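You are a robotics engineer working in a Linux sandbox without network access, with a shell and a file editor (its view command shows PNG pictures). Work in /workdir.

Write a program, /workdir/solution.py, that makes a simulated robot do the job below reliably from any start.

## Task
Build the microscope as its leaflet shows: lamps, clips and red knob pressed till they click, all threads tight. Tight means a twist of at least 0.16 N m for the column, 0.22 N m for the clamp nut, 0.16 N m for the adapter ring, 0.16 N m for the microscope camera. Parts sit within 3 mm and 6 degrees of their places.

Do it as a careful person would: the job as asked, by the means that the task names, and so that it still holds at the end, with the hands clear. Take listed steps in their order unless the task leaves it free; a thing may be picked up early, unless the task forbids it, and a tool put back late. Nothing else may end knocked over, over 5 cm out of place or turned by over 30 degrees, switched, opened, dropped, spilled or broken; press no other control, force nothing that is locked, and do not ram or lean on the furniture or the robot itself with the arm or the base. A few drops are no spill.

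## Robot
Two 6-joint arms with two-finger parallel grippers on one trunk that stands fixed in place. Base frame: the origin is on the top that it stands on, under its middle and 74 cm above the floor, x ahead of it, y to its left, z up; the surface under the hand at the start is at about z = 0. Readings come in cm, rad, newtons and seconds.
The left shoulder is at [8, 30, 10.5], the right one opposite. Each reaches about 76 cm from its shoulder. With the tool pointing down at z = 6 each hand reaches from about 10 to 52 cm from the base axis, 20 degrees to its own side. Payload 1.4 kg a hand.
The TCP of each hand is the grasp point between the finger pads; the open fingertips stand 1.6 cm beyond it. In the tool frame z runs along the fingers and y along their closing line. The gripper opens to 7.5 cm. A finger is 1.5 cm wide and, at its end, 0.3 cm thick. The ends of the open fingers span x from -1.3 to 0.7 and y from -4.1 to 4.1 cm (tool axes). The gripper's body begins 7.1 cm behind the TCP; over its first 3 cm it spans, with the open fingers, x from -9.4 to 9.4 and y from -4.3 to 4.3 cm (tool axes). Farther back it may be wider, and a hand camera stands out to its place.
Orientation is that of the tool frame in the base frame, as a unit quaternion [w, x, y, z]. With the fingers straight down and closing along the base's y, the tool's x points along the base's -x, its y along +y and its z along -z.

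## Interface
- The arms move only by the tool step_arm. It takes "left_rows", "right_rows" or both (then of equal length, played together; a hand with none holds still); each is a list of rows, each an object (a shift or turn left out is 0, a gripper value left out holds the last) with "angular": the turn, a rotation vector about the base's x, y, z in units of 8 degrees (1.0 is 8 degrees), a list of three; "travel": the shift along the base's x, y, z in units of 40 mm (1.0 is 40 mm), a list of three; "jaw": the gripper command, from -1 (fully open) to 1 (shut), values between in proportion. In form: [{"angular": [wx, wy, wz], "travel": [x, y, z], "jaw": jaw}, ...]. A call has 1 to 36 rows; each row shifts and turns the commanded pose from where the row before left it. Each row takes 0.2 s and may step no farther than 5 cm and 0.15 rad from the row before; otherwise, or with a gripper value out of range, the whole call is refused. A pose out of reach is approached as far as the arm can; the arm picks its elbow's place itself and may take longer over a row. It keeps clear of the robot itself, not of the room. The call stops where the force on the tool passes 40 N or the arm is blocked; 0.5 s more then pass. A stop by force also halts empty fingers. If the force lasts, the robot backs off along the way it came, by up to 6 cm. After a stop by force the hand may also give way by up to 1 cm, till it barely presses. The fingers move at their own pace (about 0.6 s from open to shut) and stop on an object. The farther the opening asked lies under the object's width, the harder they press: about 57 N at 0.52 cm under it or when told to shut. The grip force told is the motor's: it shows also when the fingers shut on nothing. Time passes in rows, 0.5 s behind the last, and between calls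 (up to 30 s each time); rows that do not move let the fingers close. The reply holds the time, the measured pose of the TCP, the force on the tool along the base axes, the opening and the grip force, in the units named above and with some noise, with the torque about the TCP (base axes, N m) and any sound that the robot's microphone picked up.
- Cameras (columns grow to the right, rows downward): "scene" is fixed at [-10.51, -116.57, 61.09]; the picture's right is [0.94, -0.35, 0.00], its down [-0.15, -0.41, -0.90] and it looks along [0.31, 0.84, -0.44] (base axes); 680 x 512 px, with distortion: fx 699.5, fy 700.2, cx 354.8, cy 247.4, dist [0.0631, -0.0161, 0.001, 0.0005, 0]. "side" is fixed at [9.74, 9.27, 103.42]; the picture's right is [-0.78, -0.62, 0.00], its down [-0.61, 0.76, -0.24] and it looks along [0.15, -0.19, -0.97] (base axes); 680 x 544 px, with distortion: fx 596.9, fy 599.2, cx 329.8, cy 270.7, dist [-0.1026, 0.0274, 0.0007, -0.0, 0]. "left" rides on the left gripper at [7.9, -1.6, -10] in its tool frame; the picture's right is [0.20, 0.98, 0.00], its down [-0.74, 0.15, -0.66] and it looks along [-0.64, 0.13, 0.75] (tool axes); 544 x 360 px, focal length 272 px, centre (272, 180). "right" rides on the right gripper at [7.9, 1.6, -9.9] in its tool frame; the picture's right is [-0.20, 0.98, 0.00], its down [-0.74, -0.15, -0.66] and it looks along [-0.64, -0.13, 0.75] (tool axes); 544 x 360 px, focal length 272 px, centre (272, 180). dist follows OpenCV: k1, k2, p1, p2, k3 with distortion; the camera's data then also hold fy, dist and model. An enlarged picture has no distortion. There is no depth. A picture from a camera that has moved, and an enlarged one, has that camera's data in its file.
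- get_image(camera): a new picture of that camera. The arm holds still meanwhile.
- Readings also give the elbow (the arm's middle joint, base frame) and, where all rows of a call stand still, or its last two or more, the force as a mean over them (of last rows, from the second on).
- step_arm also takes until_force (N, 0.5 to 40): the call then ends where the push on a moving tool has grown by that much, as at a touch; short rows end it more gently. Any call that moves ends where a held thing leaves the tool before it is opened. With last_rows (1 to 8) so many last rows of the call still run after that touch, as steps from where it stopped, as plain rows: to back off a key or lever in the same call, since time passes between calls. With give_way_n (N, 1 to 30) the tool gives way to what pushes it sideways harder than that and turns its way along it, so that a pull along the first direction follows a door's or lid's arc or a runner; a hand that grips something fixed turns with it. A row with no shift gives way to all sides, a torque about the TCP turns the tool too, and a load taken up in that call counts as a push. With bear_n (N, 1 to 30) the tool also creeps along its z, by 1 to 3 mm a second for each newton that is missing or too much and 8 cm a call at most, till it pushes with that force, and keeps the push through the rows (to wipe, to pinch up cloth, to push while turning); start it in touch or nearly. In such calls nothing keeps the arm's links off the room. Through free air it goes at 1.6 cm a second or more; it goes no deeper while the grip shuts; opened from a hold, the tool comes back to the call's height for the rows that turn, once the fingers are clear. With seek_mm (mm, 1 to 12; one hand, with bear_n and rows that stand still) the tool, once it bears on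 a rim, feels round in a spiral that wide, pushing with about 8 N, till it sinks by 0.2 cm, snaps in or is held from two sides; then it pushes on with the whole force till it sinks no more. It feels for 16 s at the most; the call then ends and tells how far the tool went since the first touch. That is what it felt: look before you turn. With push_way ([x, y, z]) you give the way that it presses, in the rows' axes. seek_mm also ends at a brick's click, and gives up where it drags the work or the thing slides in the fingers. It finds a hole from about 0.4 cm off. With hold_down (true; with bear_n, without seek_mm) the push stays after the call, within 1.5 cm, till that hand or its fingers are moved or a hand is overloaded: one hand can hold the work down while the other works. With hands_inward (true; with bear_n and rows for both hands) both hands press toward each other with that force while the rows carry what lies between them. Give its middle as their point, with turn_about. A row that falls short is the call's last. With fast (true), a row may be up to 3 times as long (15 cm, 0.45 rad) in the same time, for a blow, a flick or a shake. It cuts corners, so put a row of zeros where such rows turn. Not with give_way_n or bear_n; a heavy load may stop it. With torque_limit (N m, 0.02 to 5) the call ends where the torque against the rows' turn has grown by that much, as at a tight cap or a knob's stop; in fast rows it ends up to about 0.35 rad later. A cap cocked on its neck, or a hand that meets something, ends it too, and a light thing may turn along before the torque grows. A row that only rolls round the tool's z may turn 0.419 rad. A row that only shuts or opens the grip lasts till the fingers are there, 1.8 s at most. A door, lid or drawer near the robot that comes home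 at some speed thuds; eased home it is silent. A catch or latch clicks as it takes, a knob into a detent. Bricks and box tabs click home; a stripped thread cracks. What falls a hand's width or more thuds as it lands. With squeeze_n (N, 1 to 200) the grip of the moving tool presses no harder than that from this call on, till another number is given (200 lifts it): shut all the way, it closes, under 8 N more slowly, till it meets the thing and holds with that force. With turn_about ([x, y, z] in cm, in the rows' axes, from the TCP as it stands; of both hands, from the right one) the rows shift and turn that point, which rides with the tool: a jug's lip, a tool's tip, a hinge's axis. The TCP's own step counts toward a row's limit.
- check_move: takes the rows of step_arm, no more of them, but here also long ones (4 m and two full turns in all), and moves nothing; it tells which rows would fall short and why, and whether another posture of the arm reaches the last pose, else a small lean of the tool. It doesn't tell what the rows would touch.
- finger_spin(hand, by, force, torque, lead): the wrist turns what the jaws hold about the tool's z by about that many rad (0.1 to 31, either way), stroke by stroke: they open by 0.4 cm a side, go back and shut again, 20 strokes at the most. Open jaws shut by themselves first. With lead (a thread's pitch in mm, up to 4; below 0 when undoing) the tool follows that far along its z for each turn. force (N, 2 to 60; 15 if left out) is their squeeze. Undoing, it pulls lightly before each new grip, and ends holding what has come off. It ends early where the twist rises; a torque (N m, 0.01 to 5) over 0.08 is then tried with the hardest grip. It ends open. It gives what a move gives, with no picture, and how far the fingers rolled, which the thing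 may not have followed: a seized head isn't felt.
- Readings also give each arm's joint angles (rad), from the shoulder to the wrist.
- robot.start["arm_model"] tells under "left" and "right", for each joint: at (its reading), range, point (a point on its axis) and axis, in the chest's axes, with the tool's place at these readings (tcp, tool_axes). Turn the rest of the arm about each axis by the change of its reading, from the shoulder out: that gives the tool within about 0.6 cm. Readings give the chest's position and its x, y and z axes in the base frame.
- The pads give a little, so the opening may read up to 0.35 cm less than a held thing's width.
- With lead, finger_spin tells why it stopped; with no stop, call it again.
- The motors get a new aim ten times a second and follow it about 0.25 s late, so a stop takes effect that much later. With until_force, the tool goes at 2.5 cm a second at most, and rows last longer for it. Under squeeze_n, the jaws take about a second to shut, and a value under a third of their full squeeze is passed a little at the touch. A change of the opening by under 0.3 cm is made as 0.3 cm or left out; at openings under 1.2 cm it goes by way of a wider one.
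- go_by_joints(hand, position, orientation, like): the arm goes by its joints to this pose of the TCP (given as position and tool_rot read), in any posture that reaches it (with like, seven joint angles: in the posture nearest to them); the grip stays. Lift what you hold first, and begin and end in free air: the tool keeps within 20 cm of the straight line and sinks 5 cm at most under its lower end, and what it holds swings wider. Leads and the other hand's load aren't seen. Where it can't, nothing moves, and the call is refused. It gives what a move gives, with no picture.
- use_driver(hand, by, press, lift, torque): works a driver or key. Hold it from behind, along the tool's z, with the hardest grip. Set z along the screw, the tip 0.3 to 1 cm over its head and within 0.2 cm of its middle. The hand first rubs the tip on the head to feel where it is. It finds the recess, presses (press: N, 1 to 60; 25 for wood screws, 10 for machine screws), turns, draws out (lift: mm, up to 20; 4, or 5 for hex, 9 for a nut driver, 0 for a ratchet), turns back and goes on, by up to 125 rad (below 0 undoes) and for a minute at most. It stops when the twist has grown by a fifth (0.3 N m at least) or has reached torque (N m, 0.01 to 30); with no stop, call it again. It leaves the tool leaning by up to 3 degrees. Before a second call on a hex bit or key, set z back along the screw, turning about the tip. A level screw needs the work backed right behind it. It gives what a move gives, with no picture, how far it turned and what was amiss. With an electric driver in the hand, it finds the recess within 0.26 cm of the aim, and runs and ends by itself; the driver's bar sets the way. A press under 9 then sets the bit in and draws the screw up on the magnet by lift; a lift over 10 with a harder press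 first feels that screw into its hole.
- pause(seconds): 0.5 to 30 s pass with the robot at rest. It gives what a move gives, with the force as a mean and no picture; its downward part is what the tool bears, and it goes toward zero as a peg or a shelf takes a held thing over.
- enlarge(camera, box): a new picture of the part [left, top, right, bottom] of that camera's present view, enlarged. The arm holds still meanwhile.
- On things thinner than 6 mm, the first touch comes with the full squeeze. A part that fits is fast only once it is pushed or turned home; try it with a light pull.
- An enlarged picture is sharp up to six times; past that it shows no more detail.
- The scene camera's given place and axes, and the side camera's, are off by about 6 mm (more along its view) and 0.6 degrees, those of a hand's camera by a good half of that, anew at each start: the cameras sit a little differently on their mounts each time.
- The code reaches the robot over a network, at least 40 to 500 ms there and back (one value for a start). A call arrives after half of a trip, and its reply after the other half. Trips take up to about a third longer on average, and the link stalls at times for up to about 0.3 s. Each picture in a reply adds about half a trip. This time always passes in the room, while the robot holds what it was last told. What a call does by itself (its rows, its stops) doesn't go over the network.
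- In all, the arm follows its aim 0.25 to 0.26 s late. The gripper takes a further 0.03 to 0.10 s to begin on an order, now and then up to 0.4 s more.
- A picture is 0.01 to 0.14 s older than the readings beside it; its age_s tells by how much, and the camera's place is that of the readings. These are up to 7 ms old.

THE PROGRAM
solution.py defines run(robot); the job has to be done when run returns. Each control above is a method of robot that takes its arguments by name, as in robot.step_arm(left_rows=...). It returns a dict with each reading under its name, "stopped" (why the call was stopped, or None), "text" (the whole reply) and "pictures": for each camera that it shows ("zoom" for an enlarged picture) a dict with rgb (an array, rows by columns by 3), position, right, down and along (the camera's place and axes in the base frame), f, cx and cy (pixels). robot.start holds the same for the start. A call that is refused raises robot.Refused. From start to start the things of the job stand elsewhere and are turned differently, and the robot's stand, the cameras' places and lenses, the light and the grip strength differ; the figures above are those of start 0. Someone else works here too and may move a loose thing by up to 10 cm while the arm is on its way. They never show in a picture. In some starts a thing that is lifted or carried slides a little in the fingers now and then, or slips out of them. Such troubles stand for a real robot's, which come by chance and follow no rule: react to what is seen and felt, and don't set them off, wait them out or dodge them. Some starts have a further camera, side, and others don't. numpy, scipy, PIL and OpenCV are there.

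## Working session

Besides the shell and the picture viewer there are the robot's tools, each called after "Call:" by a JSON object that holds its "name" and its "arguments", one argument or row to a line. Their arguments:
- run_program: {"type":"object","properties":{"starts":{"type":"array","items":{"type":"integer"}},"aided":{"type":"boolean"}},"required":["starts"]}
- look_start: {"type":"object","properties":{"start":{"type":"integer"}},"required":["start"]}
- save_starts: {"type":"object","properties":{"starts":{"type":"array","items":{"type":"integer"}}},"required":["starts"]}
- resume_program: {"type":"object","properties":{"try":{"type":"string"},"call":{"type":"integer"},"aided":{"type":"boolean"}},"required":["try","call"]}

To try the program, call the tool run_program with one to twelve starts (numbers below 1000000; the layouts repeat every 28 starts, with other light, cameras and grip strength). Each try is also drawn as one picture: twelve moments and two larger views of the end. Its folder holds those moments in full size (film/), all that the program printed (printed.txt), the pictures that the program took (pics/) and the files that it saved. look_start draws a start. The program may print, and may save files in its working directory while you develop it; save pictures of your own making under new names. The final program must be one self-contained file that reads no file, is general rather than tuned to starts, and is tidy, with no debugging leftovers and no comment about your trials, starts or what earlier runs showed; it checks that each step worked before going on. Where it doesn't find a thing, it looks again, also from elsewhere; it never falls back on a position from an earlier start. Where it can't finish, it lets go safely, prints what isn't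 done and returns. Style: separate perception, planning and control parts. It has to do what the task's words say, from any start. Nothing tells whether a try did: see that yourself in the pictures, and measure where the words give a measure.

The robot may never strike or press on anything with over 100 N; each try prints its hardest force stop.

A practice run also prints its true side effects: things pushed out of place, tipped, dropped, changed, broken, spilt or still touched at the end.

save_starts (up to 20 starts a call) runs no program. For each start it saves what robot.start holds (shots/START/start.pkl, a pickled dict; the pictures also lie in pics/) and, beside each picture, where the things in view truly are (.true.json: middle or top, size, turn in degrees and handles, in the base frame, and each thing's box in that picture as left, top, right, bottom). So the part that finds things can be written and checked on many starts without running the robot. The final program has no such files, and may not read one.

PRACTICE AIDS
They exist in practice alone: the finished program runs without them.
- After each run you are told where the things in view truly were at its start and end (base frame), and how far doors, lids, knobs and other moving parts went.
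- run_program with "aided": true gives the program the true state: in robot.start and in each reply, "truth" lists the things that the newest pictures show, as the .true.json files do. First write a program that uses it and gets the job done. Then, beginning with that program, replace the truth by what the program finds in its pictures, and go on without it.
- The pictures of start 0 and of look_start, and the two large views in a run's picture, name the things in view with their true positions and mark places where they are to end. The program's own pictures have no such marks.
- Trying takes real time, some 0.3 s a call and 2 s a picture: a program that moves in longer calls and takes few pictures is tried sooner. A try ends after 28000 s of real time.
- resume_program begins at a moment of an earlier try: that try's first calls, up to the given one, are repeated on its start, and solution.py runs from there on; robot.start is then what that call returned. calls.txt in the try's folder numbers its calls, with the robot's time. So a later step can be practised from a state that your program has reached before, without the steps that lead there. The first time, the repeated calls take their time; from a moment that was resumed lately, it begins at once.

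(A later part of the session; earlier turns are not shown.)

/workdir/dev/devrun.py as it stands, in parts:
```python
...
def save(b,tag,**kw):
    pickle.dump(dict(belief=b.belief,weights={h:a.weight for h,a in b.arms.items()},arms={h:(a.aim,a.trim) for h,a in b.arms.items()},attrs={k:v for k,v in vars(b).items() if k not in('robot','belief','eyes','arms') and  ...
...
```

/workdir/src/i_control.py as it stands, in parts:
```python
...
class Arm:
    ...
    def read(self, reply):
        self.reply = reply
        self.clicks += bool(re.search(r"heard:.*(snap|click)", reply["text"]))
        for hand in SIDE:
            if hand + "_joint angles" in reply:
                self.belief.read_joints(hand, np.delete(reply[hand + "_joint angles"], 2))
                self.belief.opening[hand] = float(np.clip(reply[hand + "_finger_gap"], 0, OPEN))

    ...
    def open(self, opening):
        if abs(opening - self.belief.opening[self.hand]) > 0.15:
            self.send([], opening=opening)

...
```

View /workdir/runs/069_start166/film.png

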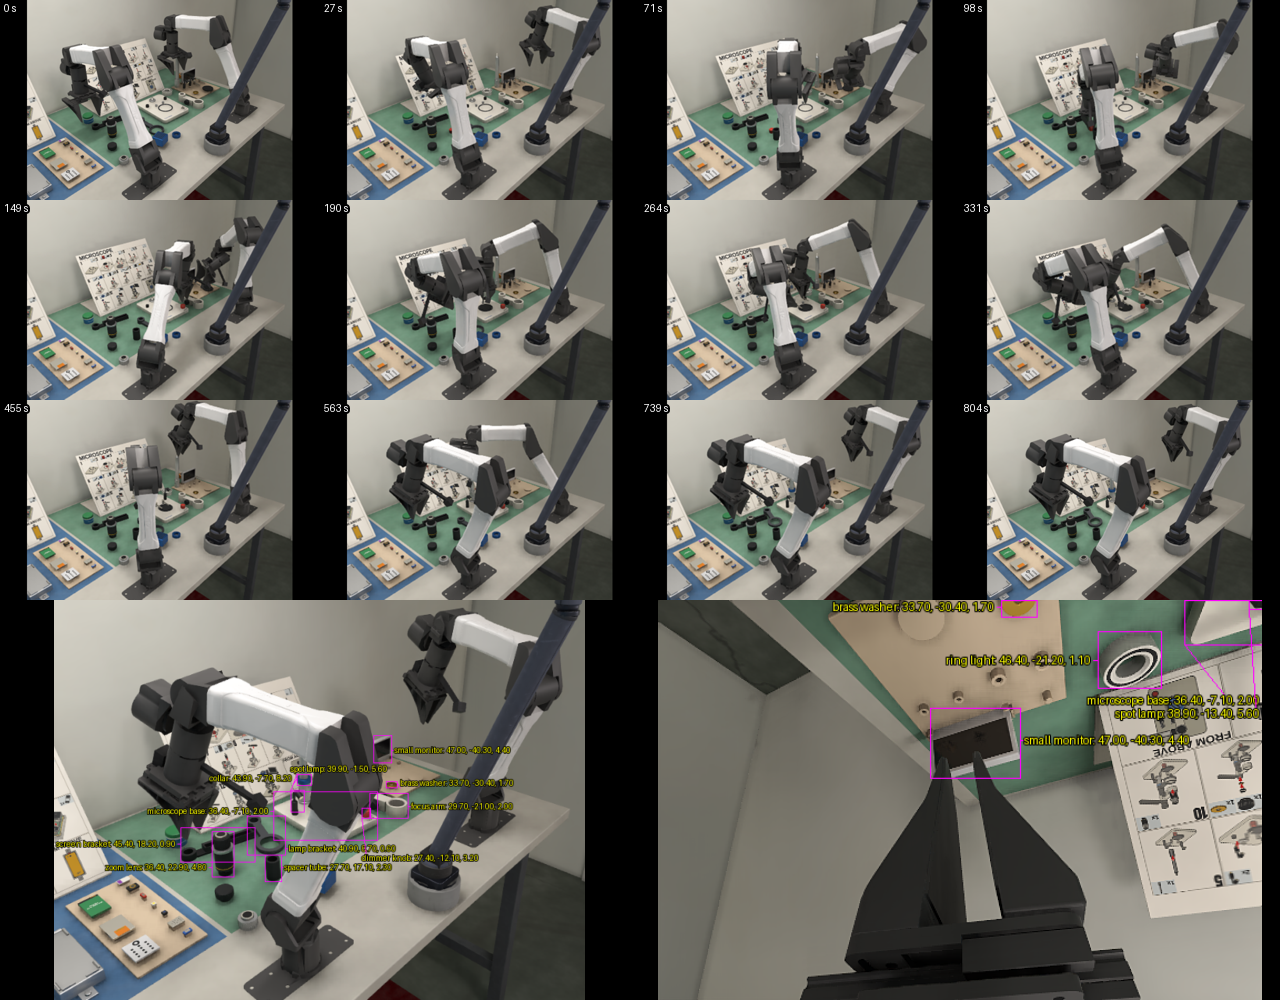

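```bash
cd /workdir && cat t107.py 2>/dev/null || cat dev/t107.py; ls src; grep -n "would meet\|was stopped on its way" src/*.py
```

```text
import sys; sys.path.insert(0,'src')
from h_grasp import *
from scipy.optimize import least_squares
# order: base, plate, collar, lamp bracket, ring light, spacer, focus arm, screen bracket, washer, lens, monitor, clip, lamp, clip, lamp, knob
R={
152:"35.6 -6.1 2.0 -93|33.1 -6.1 2.3 40|43.1 -6.5 8.2 0|37.3 -6.1 9.8 -94|33.1 -5.8 10.2 0|43.1 -6.5 13.0 0|37.7 -6.2 17.2 -93|42.7 -13.3 20.1 -93|43.1 -6.5 21.0 0|33.1 -5.9 17.0 0|42.6 -15.8 23.4 -93|35.7 -3.9 3.1 -93|38.9 -0.5 5.6 -93|35.5 -8.3 3.1 -93|38.4 -12.1 5.6 -92|26.8 -11.6 3.2 0",
153:"29.3 -7.9 2.0 -86|26.8 -8.1 2.3 0|36.8 -7.4 8.2 0|31.0 -7.7 9.8 -87|26.8 -8.0 10.1 0|36.8 -7.4 13.0 0|31.4 -7.8 17.2 -87|37.2 -14.3 20.1 -87|36.9 -7.5 21.0 0|26.8 -8.1 17.0 0|37.3 -16.9 23.4 -87|29.2 -5.8 3.1 -85|32.0 -1.9 5.6 -86|29.5 -10.1 3.1 -86|32.8 -13.5 5.6 -86|21.3 -14.3 3.2 0",
154:"35.4 -6.3 2.0 -86|32.9 -6.5 2.3 0|42.9 -5.8 8.2 0|37.1 -6.2 9.8 -87|33.0 -6.4 10.2 0|42.9 -5.9 13.0 0|37.5 -6.2 17.2 -87|43.3 -12.7 20.1 -87|42.9 -5.9 21.0 0|33.0 -6.4 17.0 0|43.4 -15.2 23.4 -87|35.3 -4.1 3.1 -86|38.1 -0.3 5.6 -86|35.5 -8.5 3.1 -87|38.8 -11.9 5.6 -87|27.3 -12.6 3.2 0",
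155:"28.3 -11.9 2.0 -85|25.8 -12.1 2.3 0|35.8 -11.2 8.2 0|30.0 -11.7 9.8 -85|25.9 -12.0 10.2 0|35.8 -11.2 13.0 0|30.4 -11.6 17.2 -86|36.4 -18.1 20.1 -85|35.8 -11.3 21.0 0|25.9 -11.9 17.0 0|36.6 -20.6 23.4 -85|28.1 -9.6 3.1 -87|30.8 -5.8 5.6 -85|28.5 -14.0 3.1 -86|31.9 -17.4 5.6 -85|20.4 -18.4 3.2 0",
156:"36.2 -8.1 2.0 -87|33.7 -8.2 2.3 0|43.7 -7.6 8.2 0|37.9 -7.8 9.8 -88|33.7 -8.0 10.1 0|43.7 -7.6 13.0 0|38.2 -7.9 17.2 -88|43.9 -14.5 20.1 -88|43.7 -7.7 21.0 0|33.7 -8.0 17.0 0|43.9 -17.1 23.4 -88|36.0 -5.9 3.1 -86|38.9 -2.1 5.6 -87|36.3 -10.3 3.1 -86|39.5 -13.7 5.6 -87|28.0 -14.3 3.2 0",
157:"30.4 -7.2 2.0 -86|28.0 -7.3 2.3 0|37.9 -6.7 8.2 0|32.1 -7.0 9.8 -87|28.0 -7.3 10.2 0|37.9 -6.7 13.0 0|32.5 -7.0 17.2 -87|38.3 -13.5 20.1 -87|38.0 -6.7 21.0 0|28.0 -7.3 17.0 0|38.4 -16.1 23.4 -87|30.3 -5.0 3.1 -85|33.1 -1.2 5.6 -87|30.6 -9.4 3.1 -86|33.8 -12.8 5.6 -86|22.3 -13.5 3.2 0",
158:"33.9 -7.3 2.0 -87|31.5 -7.4 2.3 0|41.4 -7.0 8.2 0|35.7 -7.2 9.8 -88|31.5 -7.4 10.2 0|41.4 -7.0 13.0 0|36.0 -7.2 17.2 -88|41.6 -13.9 20.1 -88|41.5 -7.1 21.0 0|31.4 -7.4 17.0 0|41.7 -16.4 23.4 -88|33.8 -5.1 3.1 -88|36.7 -1.4 5.6 -88|34.0 -9.5 3.1 -87|37.2 -13.0 5.6 -87|25.7 -13.5 3.2 0",
159:"31.9 -10.8 2.0 -88|29.4 -10.9 2.3 0|39.4 -10.5 8.2 0|33.6 -10.6 9.8 -89|29.4 -10.7 10.1 0|39.4 -10.5 13.0 0|33.9 -10.7 17.2 -89|39.5 -17.4 20.2 -89|39.4 -10.5 21.0 0|29.3 -10.8 17.0 0|39.5 -19.9 23.4 -89|31.7 -8.6 3.1 -88|34.7 -4.9 5.6 -88|31.9 -13.0 3.1 -88|35.1 -16.5 5.6 -88|23.6 -16.9 3.2 0",
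160:"29.7 -8.0 2.0 -90|27.2 -7.9 2.3 0|37.1 -8.0 8.2 0|31.4 -7.9 9.8 -91|27.2 -7.9 10.2 0|37.2 -8.1 13.0 0|31.7 -7.9 17.2 -91|37.0 -14.9 20.1 -92|37.2 -8.1 21.0 0|27.2 -7.8 17.0 0|36.9 -17.4 23.4 -92|29.7 -5.8 3.1 -90|32.8 -2.2 5.6 -91|29.6 -10.2 3.1 -90|32.7 -13.8 5.6 -92|21.1 -13.7 3.2 0",
161:"29.7 -6.0 2.0 -89|27.2 -6.1 2.3 0|37.2 -5.9 8.2 0|31.4 -6.0 9.8 -90|27.2 -5.9 10.1 0|37.2 -6.0 13.0 0|31.7 -6.0 17.2 -90|37.2 -12.8 20.1 -90|37.2 -5.9 21.0 0|27.2 -6.0 17.0 0|37.1 -15.4 23.4 -90|29.6 -3.8 3.1 -89|32.7 -0.2 5.6 -90|29.7 -8.2 3.1 -89|32.8 -11.8 5.6 -90|21.2 -11.9 3.2 0",
162:"29.4 -6.8 2.0 -85|26.9 -7.1 2.3 0|36.9 -6.1 8.2 0|31.1 -6.6 9.8 -86|26.9 -6.8 10.1 0|36.9 -6.1 13.0 0|31.5 -6.6 17.2 -85|37.5 -13.0 20.1 -85|36.9 -6.2 21.0 0|26.9 -7.1 17.0 0|37.8 -15.5 23.4 -85|29.2 -4.7 3.1 -84|31.9 -0.8 5.6 -85|29.6 -9.1 3.1 -84|33.0 -12.3 5.6 -86|21.5 -13.4 3.2 0",
163:"31.1 -6.2 2.0 -87|28.6 -6.3 2.3 0|38.6 -5.7 8.2 0|32.8 -6.0 9.8 -87|28.6 -6.3 10.2 0|38.6 -5.7 13.0 0|33.1 -6.0 17.2 -87|38.9 -12.6 20.1 -87|38.7 -5.8 21.0 0|28.6 -6.3 17.0 0|39.0 -15.1 23.4 -87|31.0 -4.0 3.1 -87|33.8 -0.2 5.6 -87|31.2 -8.4 3.1 -85|34.5 -11.8 5.6 -87|23.0 -12.4 3.2 0"}
N="base plate collar lampbr ring spacer focus screenbr washer lens monitor clipA lampA clipB lampB knob".split()
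T={s:np.array([[float(x) for x in e.split()] for e in r.split('|')]) for s,r in R.items()}
C=np.array(COLUMN_AT); print(C,STAGE_AT,KNOB_AT,CLIPS_AT,LAMPS_AT)
def loc(t,p): c,s=np.cos(p[2]),np.sin(p[2]); return (t[:,:2]-p[:2])@np.array([[c,-s],[s,c]])
P={s:np.r_[t[0,:2],t[0,3]*DEG] for s,t in T.items()}
fixed=[0,1,2,5,11,12,13,14,15]
for _ in range(3):
    M=np.mean([loc(T[s],P[s]) for s in T],0)
    for s in T: P[s]=least_squares(lambda p:(loc(T[s],p)-M)[fixed].ravel(),P[s]).x
W=M.copy(); W[4]=W[9]=C+(0,-10); W[10]=C+(9.47,0); W[3,0]=W[6,0]=0; W[7,1]=C[1]; W[2]=W[5]=W[8]=C; W[1]=STAGE_AT; W[15]=KNOB_AT
print({n:w.round(2).tolist() for n,w in zip(N,W)})
for s,t in T.items():
    d=np.linalg.norm(loc(t,P[s])-W,axis=1)*10; y=np.abs(t[[3,6,7,10,11,12,13,14],3]-P[s][2]/DEG)
    o=np.argsort(-d)[:3]; print(s,[f'{N[i]} {d[i]:.1f}' for i in o],'yaw max %.1f'%y.max())
HEAD.txt
__pycache__
a_geometry.py
b_solids.py
c_kit.py
d_sight.py
e_belief.py
f_find.py
g_plan.py
h_grasp.py
i_control.py
j_crew.py
k_job.py
l_screw.py
m_build.py
src/i_control.py:133:            raise (NoWay if "other arm" in stopped else Trouble)(f"the {self.hand} arm was stopped on its way: {stopped}")
```

```bash
cd /workdir && python - <<'E'
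import re
s=open('t107.py').read()
new='''R={
164:"28.9 -6.7 2.0 -95|26.5 -6.4 2.3 0|36.4 -7.3 8.2 0|30.6 -6.8 9.8 -96|26.5 -6.4 10.2 0|36.4 -7.3 13.0 0|31.0 -6.8 17.2 -96|35.7 -14.2 20.1 -96|36.4 -7.4 21.0 0|26.5 -6.3 17.0 0|35.4 -16.7 23.4 -96|29.1 -4.5 3.1 -95|32.4 -1.1 5.6 -96|28.7 -8.9 3.1 -95|31.4 -12.7 5.6 -96|19.9 -11.7 3.2 0",
165:"28.9 -17.2 2.0 -94|26.4 -17.1 2.3 0|36.3 -17.8 8.2 0|30.6 -17.4 9.8 -95|26.4 -17.1 10.1 0|36.3 -17.8 13.0 0|30.9 -17.4 17.2 -95|35.8 -24.7 20.1 -94|36.4 -17.9 21.0 0|26.4 -16.9 17.0 0|35.5 -27.2 23.4 -94|29.0 -15.1 3.1 -94|32.3 -11.7 5.6 -95|28.7 -19.4 3.1 -95|31.4 -23.3 5.6 -95|19.9 -22.4 3.2 0",
167:"32.1 -7.1 2.0 -99|29.6 -6.8 2.3 0|39.5 -8.3 8.2 0|33.8 -7.3 9.8 -100|29.7 -6.6 10.2 0|39.5 -8.3 13.0 0|34.1 -7.5 17.2 -99|38.4 -15.1 20.1 -99|39.5 -8.3 21.0 0|29.6 -6.8 17.0 0|38.0 -17.6 23.4 -99|32.4 -5.0 3.1 -98|36.0 -1.8 5.6 -100|31.7 -9.3 3.1 -98|34.2 -13.3 5.6 -99|22.8 -11.6 3.2 0",
168:"37.6 -6.6 2.0 -84|35.1 -6.8 2.3 0|45.0 -5.8 8.2 0|39.3 -6.3 9.8 -85|35.1 -6.6 10.1 0|45.0 -5.8 13.0 0|39.6 -6.4 17.2 -84|45.7 -12.7 20.1 -84|45.1 -5.9 21.0 0|35.1 -6.8 17.0 0|45.9 -15.2 23.4 -84|37.3 -4.4 3.1 -84|40.0 -0.5 5.6 -85|37.8 -8.8 3.1 -83|41.2 -12.0 5.6 -85|29.7 -13.2 3.2 0",
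169:"32.2 -7.7 2.0 -97|29.7 -7.3 2.3 0|39.6 -8.5 8.2 0|33.9 -7.8 9.8 -97|29.7 -7.3 10.1 0|39.6 -8.6 13.0 0|34.2 -7.9 17.2 -97|38.7 -15.4 20.1 -97|39.6 -8.6 21.0 0|29.6 -7.3 17.0 0|38.4 -17.9 23.4 -98|32.4 -5.5 3.1 -96|35.8 -2.2 5.6 -97|31.9 -9.9 3.1 -96|34.5 -13.8 5.6 -97|23.1 -12.5 3.2 0",
170:"33.8 -8.2 2.0 -92|31.3 -8.2 2.3 0|41.3 -8.5 8.2 0|35.5 -8.3 9.8 -92|31.4 -8.1 10.1 0|41.3 -8.5 13.0 0|35.8 -8.2 17.2 -93|41.0 -15.3 20.1 -92|41.4 -8.5 21.0 0|31.3 -8.0 17.0 0|40.9 -17.9 23.4 -92|33.9 -6.0 3.1 -92|37.0 -2.5 5.6 -92|33.7 -10.4 3.1 -93|36.7 -14.1 5.6 -92|25.2 -13.8 3.2 0",
171:"33.1 -7.3 2.0 -83|30.6 -7.6 2.3 0|40.5 -6.4 8.2 0|34.8 -7.0 9.8 -84|30.6 -7.4 10.1 0|40.5 -6.4 13.0 0|35.1 -7.1 17.2 -83|41.3 -13.2 20.2 -83|40.5 -6.4 21.0 0|30.6 -7.6 16.9 0|41.5 -15.7 23.5 -83|32.8 -5.1 3.1 -83|35.4 -1.2 5.6 -83|33.3 -9.5 3.1 -83|36.8 -12.7 5.6 -83|25.4 -14.1 3.2 0",
172:"37.2 -7.5 2.0 -82|34.7 -7.9 2.3 0|44.6 -6.6 8.2 0|38.9 -7.3 9.8 -83|34.7 -7.8 10.1 0|44.6 -6.6 13.0 0|39.2 -7.1 17.2 -84|45.5 -13.3 20.1 -83|44.7 -6.6 21.0 0|34.7 -7.6 17.0 0|45.8 -15.8 23.4 -82|36.9 -5.3 3.1 -83|39.4 -1.4 5.6 -83|37.5 -9.7 3.1 -83|41.0 -12.9 5.6 -83|29.5 -14.4 3.2 0",
173:"28.3 -7.0 2.0 -91|25.9 -6.9 2.3 0|35.8 -7.0 8.2 0|30.0 -7.0 9.8 -91|25.8 -6.9 10.1 0|35.8 -7.0 13.0 0|30.4 -7.0 17.2 -91|35.8 -13.9 20.1 -90|35.9 -7.1 21.0 0|25.9 -6.9 17.0 0|35.8 -16.4 23.4 -90|28.3 -4.8 3.1 -90|31.4 -1.2 5.6 -91|28.3 -9.2 3.1 -90|31.3 -12.8 5.6 -91|19.8 -12.7 3.2 0",
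174:"34.8 -6.7 2.0 -96|32.3 -6.5 2.3 0|42.3 -7.5 8.2 0|36.5 -6.9 9.8 -96|32.4 -6.5 10.2 0|42.3 -7.5 13.0 0|36.8 -7.0 17.2 -95|41.6 -14.3 20.1 -95|42.3 -7.5 21.0 0|32.3 -6.6 17.0 0|41.4 -16.8 23.4 -95|35.0 -4.6 3.1 -95|38.4 -1.3 5.6 -96|34.6 -8.9 3.1 -96|37.3 -12.8 5.6 -96|25.8 -11.7 3.2 0",
175:"35.0 -7.1 2.0 -83|32.6 -7.4 2.3 0|42.5 -6.2 8.2 0|36.7 -6.9 9.8 -83|32.5 -7.5 10.1 0|42.5 -6.2 13.0 0|37.1 -6.9 17.2 -83|43.3 -13.0 20.1 -83|42.5 -6.2 21.0 0|32.5 -7.4 17.0 0|43.6 -15.5 23.4 -83|34.7 -4.9 3.1 -83|37.3 -1.0 5.6 -84|35.3 -9.3 3.1 -83|38.7 -12.5 5.6 -84|27.3 -13.9 3.2 0"}
N='''
s=re.sub(r'R=\{.*?\}\nN=',lambda m:new,s,flags=re.S)
open('t109.py','w').write(s)
E
python t109.py; cat dev/mont.py; ls runs/069_start164/film runs/069_start166/film; sed -n 95,175p src/i_control.py
```

```text
[0.  7.5] (0.0, -2.5) (5.8, -8.5) ((-2.2, 1.8), (2.2, 1.8)) ((-5.8, 4.2), (5.8, 4.2))
{'base': [-0.0, -0.0], 'plate': [0.0, -2.5], 'collar': [0.0, 7.5], 'lampbr': [0.0, 1.71], 'ring': [0.0, -2.5], 'spacer': [0.0, 7.5], 'focus': [0.0, 2.04], 'screenbr': [6.88, 7.5], 'washer': [0.0, 7.5], 'lens': [0.0, -2.5], 'monitor': [9.47, 7.5], 'clipA': [-2.18, -0.03], 'lampA': [-5.81, 3.0], 'clipB': [2.21, -0.02], 'lampB': [5.8, 3.04], 'knob': [5.8, -8.5]}
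164 ['monitor 1.6', 'lens 1.5', 'screenbr 0.9'] yaw max 0.9
165 ['lens 1.5', 'monitor 1.2', 'washer 1.0'] yaw max 0.6
167 ['ring 1.6', 'lampbr 0.9', 'lampA 0.7'] yaw max 1.2
168 ['ring 2.2', 'washer 1.1', 'monitor 1.0'] yaw max 1.2
169 ['monitor 1.4', 'screenbr 1.4', 'lens 1.2'] yaw max 1.4
170 ['lens 1.5', 'monitor 1.3', 'screenbr 1.1'] yaw max 1.2
171 ['ring 2.0', 'monitor 1.9', 'lampbr 0.9'] yaw max 0.9
172 ['lens 2.5', 'focus 1.7', 'monitor 1.6'] yaw max 1.4
173 ['monitor 1.1', 'washer 1.0', 'plate 0.8'] yaw max 0.5
174 ['monitor 1.2', 'lens 1.1', 'focus 0.8'] yaw max 0.7
175 ['ring 1.2', 'monitor 1.0', 'focus 0.7'] yaw max 0.9
runs/069_start164/film:
00_0s.png
01_56s.png
02_142s.png
03_223s.png
04_347s.png
05_539s.png
06_823s.png
07_1022s.png
08_1264s.png
09_1565s.png
10_2032s.png
11_2415s.png

runs/069_start166/film:
00_0s.png
01_27s.png
02_71s.png
03_98s.png
04_149s.png
05_190s.png
06_264s.png
07_331s.png
08_455s.png
09_563s.png
10_739s.png
11_804s.png
            short = re.search(r"out of reach.*?row (\d+): (.*?); short by ([\d.]+) cm and ([\d.]+) rad", self.reply["text"])
            if short and "from this posture" in short[2]:
                self.aim = self.reading
                return short[2] if opening is None else self.send(goals, step, turn, rest, **options)
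            if short:
                last, asked = some[int(short[1]) - 1:int(short[1]) + 1]
                distance, angle = gap(last, asked)
                self.aim = blend(asked, last, min(1, (float(short[3]) + 20 * float(short[4])) / (distance + 20 * angle + 1e-6)))
                if "at its end" in short[2]:
                    self.leave_limits()
                return short[2]
        return None

    def leave_limits(self):
        """An aim beyond a joint's end holds the arm fast, unless a single row turns the hand all the way back."""
        here, inside = self.reading, chain(self.hand, np.clip(self.error.q, JOINT_LOW + 0.1, JOINT_HIGH - 0.1))[0]
        self.aim = in_steps([here, pose(here[:3, 3], inside[:3, :3])], 1, 0.145)[1]
        with suppress(self.robot.Refused):
            self.read(self.robot.step_arm(**{self.hand + "_rows": [row(here, self.aim)]}))

    def follow(self, path, room, body):
        """Go along a path of postures, slowly where there is little room."""
        aims, pace, self.trim = [], 0.8, np.zeros(6)
        for a, b in zip(path, path[1:]):
            length, s = room.sweep(a, b, body), 0.0
            turn = sum(gap(*[chain(self.hand, a + t * (b - a))[0] for t in ts])[1] for ts in ((0, 0.5), (0.5, 1)))
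            while s < 1:
                clear = room.clearance(a + s * (b - a), body, 4.0)
                pace = np.clip(min(pace + 1.0, 0.7 + 0.9 * clear, 1.0 + 0.6 * (1 - s) * length), 0.8, 4.0)
                s = min(1.0, s + min(pace / length, 0.12 / (turn + 1e-6)))
                aims.append(self.aim_for(a + s * (b - a)))
        return self.send(aims)

    def go(self, goal, room, rounds=3):
        """Go to a posture by a free path.  Where an empty hand comes to rest tells where the robot truly aims."""
        body = room.body()
        stopped = self.follow(room.path(self.joints, goal, body, rounds), room, body)
        if stopped:
            raise (NoWay if "other arm" in stopped else Trouble)(f"the {self.hand} arm was stopped on its way: {stopped}")
        if not self.belief.held(self.hand):
            self.aim = blend(self.aim, self.reading, 0.5)

    def posture(self, tool):
        q = joints_for(self.hand, tool)
        if q is None:
            raise Trouble(f"out of the {self.hand} arm's reach")
        return q

    def line(self, *tools, step=1.0, push=0.0, **options):
        """Go straight through some tool poses."""
        stopped = self.send([self.aim_for(self.posture(tool), push) for tool in tools], step, 0.08 * step, **options)
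        if stopped:
            raise Trouble(f"the {self.hand} hand was stopped: {stopped}")

    def correct(self, tool, gain=0.9):
        """Aim beyond a pose by as much as friction has kept the arm from it."""
        self.trim = np.zeros(6)
        trim = offset(self.aim, self.aim_for(self.joints)) - (1 - gain) * offset(tool, self.tool)
        self.trim = np.clip(trim, -MOST_TRIM, MOST_TRIM)
        self.line(tool, step=0.7)

    def relax(self):
        """Stop pushing and bearing, and stay."""
        self.weight, self.trim = 0.0, np.zeros(6)
        self.send([self.aim_for(self.joints)], step=1.2)

    def wiggle(self, tool, radius, push):
        """Feel round in a widening spiral."""
        radii = np.arange(0.2, radius, 0.8 * radius ** 0.5 / 36)
        spiral = [r * np.array([np.cos(i), np.sin(i), 0]) for i, r in enumerate(radii)]
        self.line(*[shifted(tool, by) for by in spiral], tool, push=push, step=1.5, rest=1)

    def settle(self, tool, within=0.1, tries=3, skew=0.8 * DEG):
        self.line(tool, step=0.7)
        for _ in range(tries):
            distance, angle = gap(self.tool, tool)
            if distance > within or angle > skew:
                self.correct(tool)

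    def approach(self, tool):
        """Settle at a pose, or at least near it."""cat: dev/mont.py: No such file or directory
```

```bash
cd /workdir && awk '$2>=330 && $2<=460' runs/069_start166/calls.txt | tr '\n' ';'; echo; grep -n "def \|^class " src/k_job.py src/m_build.py src/j_crew.py src/i_control.py
```

```text
198 330.6 s step_arm;199 331.6 s step_arm;200 332.8 s step_arm;201 335.3 s step_arm;202 335.5 s enlarge;203 336.1 s enlarge;204 338.6 s step_arm;205 346.3 s step_arm;206 346.6 s get_image;207 347.2 s enlarge;208 348.7 s step_arm;209 349.0 s enlarge;210 350.4 s step_arm;211 351.4 s step_arm;212 352.5 s step_arm;213 354.3 s step_arm;214 354.6 s enlarge;215 360.3 s step_arm;216 360.5 s get_image;217 361.3 s enlarge;218 364.5 s step_arm;219 364.8 s get_image;220 365.5 s enlarge;221 367.0 s step_arm;222 367.3 s enlarge;223 367.9 s enlarge;224 370.2 s step_arm;225 370.5 s enlarge;226 371.1 s enlarge;227 373.9 s step_arm;228 375.9 s step_arm;229 377.9 s step_arm;230 379.7 s step_arm;231 382.1 s step_arm;232 383.1 s step_arm;233 384.3 s step_arm;234 386.7 s step_arm;235 387.1 s enlarge;236 387.6 s enlarge;237 389.8 s step_arm;238 391.6 s step_arm;239 391.9 s get_image;240 392.6 s enlarge;241 394.4 s step_arm;242 394.7 s enlarge;243 397.0 s step_arm;244 398.0 s step_arm;245 399.0 s step_arm;246 400.0 s step_arm;247 401.2 s step_arm;248 401.5 s get_image;249 402.2 s enlarge;250 404.9 s step_arm;251 405.2 s get_image;252 406.0 s enlarge;253 406.6 s enlarge;254 407.2 s enlarge;255 408.6 s step_arm;256 410.4 s step_arm;257 411.3 s step_arm;258 411.6 s enlarge;259 412.4 s enlarge;260 413.8 s step_arm;261 415.6 s step_arm;262 416.7 s step_arm;263 417.7 s step_arm;264 418.7 s step_arm;265 419.7 s step_arm;266 420.0 s enlarge;267 420.7 s enlarge;268 421.4 s get_image;269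 422.1 s enlarge;270 423.5 s get_image;271 424.3 s enlarge;272 425.7 s step_arm;273 426.9 s step_arm;274 427.9 s step_arm;275 428.9 s step_arm;276 429.9 s step_arm;277 430.9 s step_arm;278 431.2 s enlarge;279 431.9 s enlarge;280 433.3 s step_arm;281 434.3 s step_arm;282 435.3 s step_arm;283 436.3 s step_arm;284 437.4 s step_arm;285 438.4 s step_arm;286 439.4 s step_arm;287 440.4 s step_arm;288 442.3 s step_arm;289 442.6 s enlarge;290 443.3 s enlarge;291 451.0 s step_arm;292 454.6 s step_arm;293 454.9 s get_image;294 455.4 s enlarge;295 457.0 s step_arm;296 457.3 s get_image;297 459.1 s step_arm;
src/k_job.py:8:class HemmedIn(NoWay):
src/k_job.py:11:    def __init__(self, name):
src/k_job.py:16:class Load:
src/k_job.py:19:    def __init__(self, belief, name, taking):
src/k_job.py:26:    def hold(self):
src/k_job.py:29:    def taking(self):
src/k_job.py:35:    def seat(self, z=0.0):
src/k_job.py:38:    def tool(self, z=0.0):
src/k_job.py:41:    def miss(self):
src/k_job.py:44:    def in_place(self):
src/k_job.py:49:    def pin(self, is_clamped):
src/k_job.py:56:    def swung(self, z, share=1.0):
src/k_job.py:62:class Handler(Crew):
src/k_job.py:63:    def __init__(self, robot, belief=None):
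src/k_job.py:68:    def planner(self, name):
src/k_job.py:73:    def hover(self, name, choices):
src/k_job.py:86:    def close_on(self, name, choices, squeeze=200):
src/k_job.py:113:    def shut_on(self, name, taking, squeeze):
src/k_job.py:121:    def grasp(self, name, choices):
src/k_job.py:131:    def pick_up(self, name, choices):
src/k_job.py:139:    def let_go(self, load, local, doubt, parent):
src/k_job.py:147:    def open_up(self, load, *whereabouts):
src/k_job.py:155:    def put_aside(self, load, way):
src/k_job.py:168:    def hand_over(self, load, place, taker):
src/k_job.py:178:    def make_detour(self, load, way):
src/k_job.py:185:    def fetch(self, name):
src/k_job.py:205:    def glance(self, load, points):
src/k_job.py:213:    def remeasure(self, load, points, tried=None):
src/k_job.py:227:    def check(self, load):
src/k_job.py:233:    def bring(self, load, putting):
src/k_job.py:241:    def align(self, load, height):
src/k_job.py:253:    def sink(self, load, height, enough, step, shake=0.4):
src/k_job.py:266:    def enter(self, load, end):
src/k_job.py:281:    def poise(self, load):
src/k_job.py:286:    def slide_down(self, load, end):
src/k_job.py:292:    def square_up(self, load):
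src/k_job.py:306:    def has_clicked(self, load):
src/k_job.py:311:    def press(self, load):
src/k_job.py:325:    def set_home(self, load):
src/k_job.py:341:    def landing(self, load):
src/k_job.py:347:    def deliver(self, load, putting):
src/k_job.py:356:    def holds_in_place(self, name):
src/k_job.py:365:    def take_in_place(self, name, choices, yaw=0.0):
src/k_job.py:381:    def steady(self, choices):
src/k_job.py:390:    def let_be(self):
src/k_job.py:395:    def bar(self):
src/k_job.py:413:    def set_down_in_place(self, load):
src/k_job.py:418:    def rest_of(self, name):
src/k_job.py:421:    def miss_of(self, name):
src/k_job.py:426:    def allow_creep(self, degrees):
src/k_job.py:431:    def yaw_on_base(self, name):
src/k_job.py:435:    def examine(self, name, let_go_at=0.0):
src/m_build.py:10:class Builder(Handler):
src/m_build.py:11:    def __init__(self, robot, belief=None):
src/m_build.py:15:    def build(self):
src/m_build.py:28:    def tell(self, news):
src/m_build.py:31:    def left_to_do(self):
src/m_build.py:34:    def install(self, name):
src/m_build.py:46:    def finish(self, name):
src/m_build.py:62:    def look_over(self):
src/m_build.py:80:    def stand_back(self):
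src/m_build.py:86:    def is_home(self, name, askew=3 * DEG):
src/m_build.py:93:    def set_right(self, name):
src/m_build.py:98:    def settle_down(self, name):
src/m_build.py:103:    def allow_settling(self):
src/m_build.py:111:    def screw(self, name, manner=Screwing):
src/m_build.py:116:    def mind_bracket(self):
src/m_build.py:131:    def clamp(self, name):
src/m_build.py:138:    def run_on(self, name):
src/m_build.py:144:    def ratchet(self, name):
src/m_build.py:153:    def measure_arms(self):
src/m_build.py:173:    def swing(self, name, yaw=0.0):
src/m_build.py:181:    def true_arms(self, yaws, within, lead=0.0):
src/m_build.py:201:    def secure(self, within):
src/m_build.py:203:        def lag():
src/m_build.py:206:        def are_true(limit):
src/m_build.py:221:    def free_load(self, load):
src/m_build.py:239:    def clear_hands(self):
src/m_build.py:249:    def recover(self, trouble):
src/m_build.py:267:    def make_room(self, name):
src/m_build.py:276:    def persist(self, step, *arguments):
src/m_build.py:290:    def lay_down(self, *shunned):
src/m_build.py:301:    def give_up(self, trouble):
src/m_build.py:308:def run(robot):
src/j_crew.py:14:def log(*words):
src/j_crew.py:18:def checkpoint(*words):
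src/j_crew.py:22:class Missing(Trouble):
src/j_crew.py:25:    def __init__(self, name):
src/j_crew.py:30:def rest_postures(hand):
src/j_crew.py:36:def staleness(way, tried):
src/j_crew.py:41:def points_of(name, place, heights=(-np.inf, np.inf)):
src/j_crew.py:48:class Crew:
src/j_crew.py:49:    def __init__(self, robot, belief=None):
src/j_crew.py:57:    def room(self, hand, extra=(), **options):
src/j_crew.py:63:    def may_move(self, hand):
src/j_crew.py:66:    def free_hand(self, spot):
src/j_crew.py:69:    def rise(self, arm):
src/j_crew.py:77:    def park(self, hand, stops=(None,)):
src/j_crew.py:79:        def apart(q):
src/j_crew.py:84:    def heed(self):
src/j_crew.py:91:    def go(self, hand, q, later=()):
src/j_crew.py:105:    def keep_free(self, hand, tools):
src/j_crew.py:110:    def withdraw(self, hand, extra=()):
src/j_crew.py:122:    def view_from(self, hand, points, distance, dislike, things=()):
src/j_crew.py:132:    def look_at(self, spot, distance, steepness, hand, sure=0.6, tried=()):
src/j_crew.py:140:    def look_round(self, hand, sure=0.6):
src/j_crew.py:160:    def survey(self):
src/j_crew.py:169:    def free_spots(self, name, *shunned):
src/j_crew.py:178:    def find(self, name):
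src/j_crew.py:182:        def sides_tried(spot):
src/j_crew.py:197:    def find_all(self):
src/j_crew.py:211:    def find_again(self, name):
src/j_crew.py:222:    def size_up(self, name):
src/j_crew.py:234:    def survey_site(self, hand, name, points):
src/j_crew.py:242:    def inspect(self, hand, name, points):
src/j_crew.py:247:    def confirm(self, name, hand):
src/j_crew.py:254:    def relocate(self, name):
src/j_crew.py:267:    def sees(self, hand, name, points):
src/j_crew.py:275:    def watch(self, hand, name, points, tried=None, height=0.4):
src/j_crew.py:280:        def dislike(way):
src/i_control.py:11:def offset(a, b):
src/i_control.py:16:def row(a, b):
src/i_control.py:21:def in_steps(poses, step, turn):
src/i_control.py:31:class Arm:
src/i_control.py:34:    def __init__(self, robot, belief, hand):
src/i_control.py:40:    def read(self, reply):
src/i_control.py:49:    def joints(self):
src/i_control.py:53:    def tool(self):
src/i_control.py:57:    def reading(self):
src/i_control.py:61:    def force(self):
src/i_control.py:64:    def twist(self, about):
src/i_control.py:69:    def aim_for(self, q, push=0.0):
src/i_control.py:76:    def send(self, goals, step=4.8, turn=0.145, rest=0, opening=None, **options):
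src/i_control.py:108:    def leave_limits(self):
src/i_control.py:115:    def follow(self, path, room, body):
src/i_control.py:128:    def go(self, goal, room, rounds=3):
src/i_control.py:137:    def posture(self, tool):
src/i_control.py:143:    def line(self, *tools, step=1.0, push=0.0, **options):
src/i_control.py:149:    def correct(self, tool, gain=0.9):
src/i_control.py:156:    def relax(self):
src/i_control.py:161:    def wiggle(self, tool, radius, push):
src/i_control.py:167:    def settle(self, tool, within=0.1, tries=3, skew=0.8 * DEG):
src/i_control.py:174:    def approach(self, tool):
src/i_control.py:181:    def bear(self, q, start, end):
src/i_control.py:186:    def rock(self, tool, about, angle, push):
src/i_control.py:192:    def open(self, opening):
src/i_control.py:196:    def shut(self, force=200):
```

```bash
cd /workdir && sed -n 10,115p src/m_build.py; sed -n 218,320p src/m_build.py; sed -n 31,107p src/i_control.py; sed -n 55,121p src/j_crew.py
```

```text
class Builder(Handler):
    def __init__(self, robot, belief=None):
        super().__init__(robot, belief)
        self.done = []

    def build(self):
        self.persist(self.survey)
        for _ in range(3):
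            for name in self.left_to_do():
                self.persist(self.install, name)
                self.done.append(name)
                self.tell(f"The {name} is home.")
                checkpoint(self, name)
            self.persist(self.look_over)
            if not self.left_to_do():
                return self.persist(self.stand_back)
        raise Trouble("some parts don't stay in place")

    def tell(self, news):
        print(f"{max(arm.reply['time'] for arm in self.arms.values()):5.0f} s  {news}")

    def left_to_do(self):
        return [name for name in PARTS if name not in self.done]

    def install(self, name):
        if self.load is not None and self.load.name != name:
            self.lay_down(name)
        self.find_all()
        self.allow_settling()
        if self.belief.parent[name] != PARTS[name].host:
            if name == "nut" and self.load is None:
                self.mind_bracket()
            putting = self.fetch(name)
            self.deliver(self.load, putting)
        self.finish(name)

    def finish(self, name):
        """Do what is left to do with a part that is on its host."""
        if PARTS[name].thread and name not in self.homed:
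            {"column": self.screw, "nut": self.clamp, "adapter": self.run_on, "camera": self.ratchet}[name](name)
        for _ in range(0 if PARTS[name].thread else 3):
            if not self.is_home(name):
                self.set_right(name)
        if not self.is_home(name):
            raise Trouble(f"the {name} is not home")
        self.homed.add(name)
        self.settle_down(name)
        if name == "nut":
            self.true_arms(self.measure_arms(), 6 * DEG)
        if "camera" in self.homed:
            self.secure((1.3 if "monitor" in self.homed else 1.1) * DEG)

    def look_over(self):
        """Measure afresh the parts that a touch can shift or turn; one that has been disturbed is to be done again."""
        belief = self.belief
        self.done = [name for name in self.done if belief.parent[name] == PARTS[name].host]
        doubts = {name: spread(0.2, (4, 4, 3 * shows_yaw(name))) for name in self.done if kind(name) in UNFIXED}
        for name, doubt in doubts.items():
            belief.loosen(name, doubt)
        self.measure_arms()
        for name, doubt in doubts.items():
            if np.diag(belief.doubt(name, PARTS[name].host))[:3].min() > 0.17 ** 2 or not self.is_home(name, 5 * DEG):
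                belief.loosen(name, doubt)
                if not self.relocate(name):
                    if name not in self.clicked:
                        raise Missing(name)
                elif not self.is_home(name, 5 * DEG):
                    self.done.remove(name)
            log("LOOKED OVER", name, self.miss_of(name) * SHOW, name in self.done)

    def stand_back(self):
        for hand in SIDE:
            self.park(hand)

    # ---------------------------------------------------------------- parts on their hosts

    def is_home(self, name, askew=3 * DEG):
        part, miss = PARTS[name], self.miss_of(name)
        tilt = np.hypot(*miss[3:5])
        off = np.linalg.norm(miss[:3]) + 3 * tilt if part.is_poised else miss[2]
        return (off < 0.25 and abs(miss[5]) < askew + tilt_of(part.sag) and tilt < 5 * DEG + tilt_of(part.sag)
                and (part.joint != "click" or name in self.clicked))

    def set_right(self, name):
        """Take hold of a part on its host again, to turn it, lower it or press it home."""
        log("REDO", name)
        self.set_home(self.take_in_place(name, self.holds_in_place(name)))

    def settle_down(self, name):
        """Take a part to be on its seat, turned as it was last seen."""
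        local = self.rest_of(name) @ upright(0, 0, 0, yaw_of(inv(PARTS[name].seat) @ self.belief.local[name]))
        self.belief.put(name, local, spread((0.04, 0.04, 0.06), (0.7, 0.7, shows_yaw(name))), PARTS[name].host)

    def allow_settling(self):
        """Parts that lie loosely on the microscope may have shifted a little."""
        for name in self.done:
            if PARTS[name].joint == "loose":
                self.belief.loosen(name, spread(0.02, (0.4, 0.4, 0.6 * shows_yaw(name))))

    # ---------------------------------------------------------------- threads

    def screw(self, name, manner=Screwing):
        screwing = manner(self, name)
        screwing.tighten()
        screwing.leave()


    # ---------------------------------------------------------------- when a step has not come off

    def free_load(self, load):
        """Draw a held part out of its fit, or tell that it has left the hand."""
        arm, miss = self.arms[load.hand], load.miss()
        in_fit = np.hypot(*miss[:2]) < 1.0 and miss[2] < load.part.depth + 0.5
        if abs(arm.shut() + 0.15 - load.grip.width) > 0.6:
            if in_fit:
                self.belief.put(load.name, *self.landing(load))
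            else:
                self.belief.hang(load.name, None)
            self.load, arm.weight = None, 0.0
            return False
        if in_fit and load.name in self.homed or self.has_clicked(load):
            self.set_down_in_place(load)
        elif in_fit:
            with suppress(Trouble):
                arm.line(load.swung(load.part.depth + 1.2), step=0.5)
        return True

    def clear_hands(self):
        self.swept, self.busy = [], set()
        self.let_be()
        for hand, arm in self.arms.items():
            if not self.belief.held(hand):
                arm.relax()
                if arm.reply.get(hand + "_finger_force", 0) > 5:
                    arm.open(min(self.belief.opening[hand] + 1.2, OPEN))
                self.withdraw(hand)

    def recover(self, trouble):
        """Get the hands clear and the belief right again."""
        belief, load = self.belief, self.load
        missing = trouble.name if isinstance(trouble, Missing) else None
        if load is not None and not self.free_load(load):
            missing = load.name
        self.clear_hands()
        if missing and belief.root(missing) not in SIDE:
            for name in reversed(belief.lineage(missing)):
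                if name in PARTS and belief.parent[name] is None or not self.relocate(name):
                    return self.find_again(name)
        elif isinstance(trouble, NoWay):
            for hand in filter(self.may_move, SIDE):
                with suppress(NoWay):
                    self.park(hand)
            if isinstance(trouble, HemmedIn) and self.attempt >= 2 and belief.parent[trouble.name] in (None, "tray"):
                self.make_room(trouble.name)

    def make_room(self, name):
        other = obstacle(self.belief, name, self.attempt)
        log("MAKE ROOM", name, other)
        if other and self.load is None:
            planner = self.planner(other)
            ways = planner.resting_places(planner.pickings(), self.free_spots(other, name))
            self.pick_up(other, [(cost, way.first) for cost, way in ways])
            self.lay_down(name)

    def persist(self, step, *arguments):
        last = None
        for self.attempt in range(8):
            try:
                if last:
                    self.recover(last)
                return step(*arguments)
            except (Trouble, ValueError) as trouble:
                self.tell(f"Setback: {trouble}.")
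                log("TROUBLE", trouble)
                checkpoint(self, "trouble")
                last = trouble
        raise last

    def lay_down(self, *shunned):
        """Put whatever is in a hand on a free spot of the table, away from some things."""
        for _ in range(3):
            load = self.load
            if load is None or not self.free_load(load) or self.load is None:
                return
            for _, way in self.planner(load.name).riddances(load.taking(), self.free_spots(load.name, *shunned))[:1]:
                self.make_detour(load, way)
        if self.load is not None:
            raise NoWay(f"no place to set the {self.load.name} down")

    def give_up(self, trouble):
        for step in (self.lay_down, self.clear_hands, self.stand_back):
            with suppress(Exception):
                step()
        self.tell(f"Stopped: {trouble}. Not done: {', '.join(self.left_to_do()) or 'the last look, standing back'}.")


def run(robot):
    builder = Builder(robot)
    try:
        builder.build()
        builder.tell("The microscope is built.")
    except Exception as trouble:
        builder.give_up(trouble)
class Arm:
    """The joints are springs: aim is the pose that they pull toward, trim makes up for their friction."""

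    def __init__(self, robot, belief, hand):
        self.robot, self.belief, self.hand, self.error = robot, belief, hand, belief.errors[hand]
        self.reply, self.clicks = None, 0
        self.read(robot.start)
        self.aim, self.trim, self.weight = self.reading, np.zeros(6), 0.0

    def read(self, reply):
        self.reply = reply
        self.clicks += bool(re.search(r"heard:.*(snap|click)", reply["text"]))
        for hand in SIDE:
            if hand + "_joint angles" in reply:
                self.belief.read_joints(hand, np.delete(reply[hand + "_joint angles"], 2))
                self.belief.opening[hand] = float(np.clip(reply[hand + "_finger_gap"], 0, OPEN))

    @property
    def joints(self):
        return self.error.true_joints()

    @property
    def tool(self):
        return self.belief.place(self.hand)

    @property
    def reading(self):
        return chain(self.hand, self.error.q)[0]

    @property
    def force(self):
        return np.array(self.reply.get(self.hand + "_mean force", self.reply[self.hand + "_ft_force"]))

    def twist(self, about):
        """The torque (N m) that resists a clockwise turn about an upright axis through a point."""
        force, torque = self.reply[self.hand + "_ft_force"], self.reply[self.hand + "_ft_torque"]
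        return torque[2] + np.cross(self.tool[:3, 3] - about, force)[2] / 100

    def aim_for(self, q, push=0.0):
        """The aim that brings the arm to a posture and has it push straight down there (N)."""
        q = self.error.read_joints(q) + (push - self.weight) * weight_torques(self.hand, q) / STIFFNESS
        aim = chain(self.hand, q)[0]
        trimmed = joints_for(self.hand, pose(aim[:3, 3] + self.trim[:3], rot(self.trim[3:]) @ aim[:3, :3]))
        return chain(self.hand, np.clip(q if trimmed is None else trimmed, JOINT_LOW + 0.005, JOINT_HIGH - 0.005))[0]

    def send(self, goals, step=4.8, turn=0.145, rest=0, opening=None, **options):
        """Set the fingers and lead the aim through some poses; tells why the arm was stopped, or None.

        If the fingers open while the arm is strained, the robot may end the call and aim where the hand is."""
        aims = in_steps([self.aim, *goals], step, turn)
        aims = aims[:opening is not None] + aims + aims[-1:] * rest
        for first in range(0, len(aims) - 1, 36):
            some = aims[first:first + 37]
            rows = [row(a, b) for a, b in zip(some, some[1:])]
            if opening is not None and first == 0:
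                rows[0] = {"jaw": float(1 - 2 * opening / OPEN)}
            try:
                self.read(self.robot.step_arm(**{self.hand + "_rows": rows}, **options))
            except self.robot.Refused as refusal:
                return f"the move was refused ({refusal})"
            self.aim = some[-1]
            if self.reply["stopped"]:
                self.aim, self.trim = self.reading, np.zeros(6)
                return self.reply["stopped"]
            short = re.search(r"out of reach.*?row (\d+): (.*?); short by ([\d.]+) cm and ([\d.]+) rad", self.reply["text"])
            if short and "from this posture" in short[2]:
                self.aim = self.reading
                return short[2] if opening is None else self.send(goals, step, turn, rest, **options)
            if short:
                last, asked = some[int(short[1]) - 1:int(short[1]) + 1]
                distance, angle = gap(last, asked)
                self.aim = blend(asked, last, min(1, (float(short[3]) + 20 * float(short[4])) / (distance + 20 * angle + 1e-6)))
                if "at its end" in short[2]:
                    self.leave_limits()
                return short[2]
        return None

        self.unproven, self.swept, self.busy, self.bench = {}, [], set(), None

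    def room(self, hand, extra=(), **options):
        """As long as something is sought, the hand keeps above the tallest part."""
        quests = [*self.sought.values(), *self.unproven.values()]
        ghosts = [ghost for quest in quests for ghost in quest.ghosts]
        return Room(self.belief, hand, extra=[*extra, *ghosts], level=9.7 if quests else 0, **options)

    def may_move(self, hand):
        return hand not in self.busy and not self.belief.held(hand)

    def free_hand(self, spot):
        return min(SIDE, key=lambda hand: (not self.may_move(hand), -SIDE[hand] * (spot[1] + 5)))

    def rise(self, arm):
        """Up from the start pose, straight at first, leaning out as the wrist needs it."""
        tool = arm.tool
        across = np.cross(EZ, unit((tool[:3, 3] - arm_foot(arm.hand)) * (1, 1, 0)))
        stages = [(tool[2, 3] + 2.5, 3), (18, 13)] + [(25.5, 29)] * (arm.hand == "right")
        raised = [(shifted(tool, EZ * (z - tool[2, 3])), lean) for z, lean in stages]
        arm.line(*[turned(t, -across * lean * DEG, t[:3, 3]) for t, lean in raised], step=1.5)

    def park(self, hand, stops=(None,)):
        """Rest an arm well away from some postures of the other one."""
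        def apart(q):
            return min(5.0, *[arms_apart(self.belief, {hand: q, OTHER[hand]: stop}) for stop in stops])

        self.arms[hand].go(max(rest_postures(hand), key=apart), self.room(hand))

    def heed(self):
        """A part that has been seen to be gone from its place on the table may now be in the way anywhere."""
        for name in sorted(self.eyes.gone & set(PARTS)):
            self.eyes.gone.remove(name)
            if self.belief.knows(name) and self.belief.parent[name] is None:
                raise Missing(name)

    def go(self, hand, q, later=()):
        """Move one arm, and first the other one out of its way, also for the tool poses that come later."""
        self.heed()
        arm, other = self.arms[hand], OTHER[hand]
        stops = [q] + [arm.posture(tool) for tool in later]
        if self.may_move(other) and any(arms_apart(self.belief, {hand: s, other: None}) < 4.5 for s in stops):
            self.park(other, stops)
        try:
            arm.go(q, self.room(hand))
        except NoWay:
            if self.may_move(other):
                self.park(other, [*stops, *np.linspace(arm.joints, q, 3)])
            arm.go(q, self.room(hand, apart=2.5))

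    def keep_free(self, hand, tools):
        """Keep the other arm out of the space that this one is about to use."""
        arm = self.arms[hand]
        self.swept = [thing for tool in tools for thing in self.belief.arm_things(hand, arm.posture(tool))]

    def withdraw(self, hand, extra=()):
        """Draw a hand straight away from whatever it is close to, turning it a little if the joints need that."""
        arm, room = self.arms[hand], self.room(hand, extra, apart=0.5, daring=True)
        room.margin = min(JOINT_MARGIN, joint_room(arm.error.q) - 0.02)
        if room.clearance(arm.joints, room.body()) < 1.2:
            turns = [0.0 * EZ] + [rate * arm.tool[:3, axis] for axis in (1, 0, 2) for rate in (2 * DEG, -2 * DEG)]
            ends = (way_out(room, arm.tool, room.body(), turn) for turn in turns)
            with suppress(Trouble):
                arm.line(next((end for end in ends if end is not None), shifted(arm.tool, -2.5 * arm.tool[:3, 2])))

    # ---------------------------------------------------------------- finding things
```

```bash
cd /workdir && python - <<'E'
from PIL import Image, ImageDraw
import glob, json
ims=[]
for s in [164,165,167,168,169,170,171,172,173,174,175]:
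    im=Image.open(sorted(glob.glob(f'runs/069_start{s}/film/*.png'))[-1]).convert('RGB')
    im=im.resize((440,int(440*im.height/im.width))); ImageDraw.Draw(im).text((4,4),str(s),fill='yellow'); ims.append(im)
h=max(i.height for i in ims)
M=Image.new('RGB',(440*4,h*3))
for k,i in enumerate(ims): M.paste(i,(440*(k%4),h*(k//4)))
M.save('v/end_069.png')
fs=['runs/069_start166/pics/'+f for f in ['482_right.png','489_right.png','493_left.png','495_left.png','496_zoom.png','498_left.png']]
M=Image.new('RGB',(544*3,400*2))
for k,f in enumerate(fs):
    i=Image.open(f).convert('RGB'); i.thumbnail((544,400)); M.paste(i,(544*(k%3),400*(k//3)))
M.save('v/drop_166.png')
print(open('runs/069_start166/pics/498_left.json').read())
E
```

```text
{"position": [10.53, 8.01, 25.15], "right": [-0.5042, 0.8635, -0.0091], "down": [0.7565, 0.4467, 0.4777], "along": [0.4166, 0.234, -0.8785], "f": 272.4, "cx": 272.0, "cy": 180.0, "age_s": 0.021}
```

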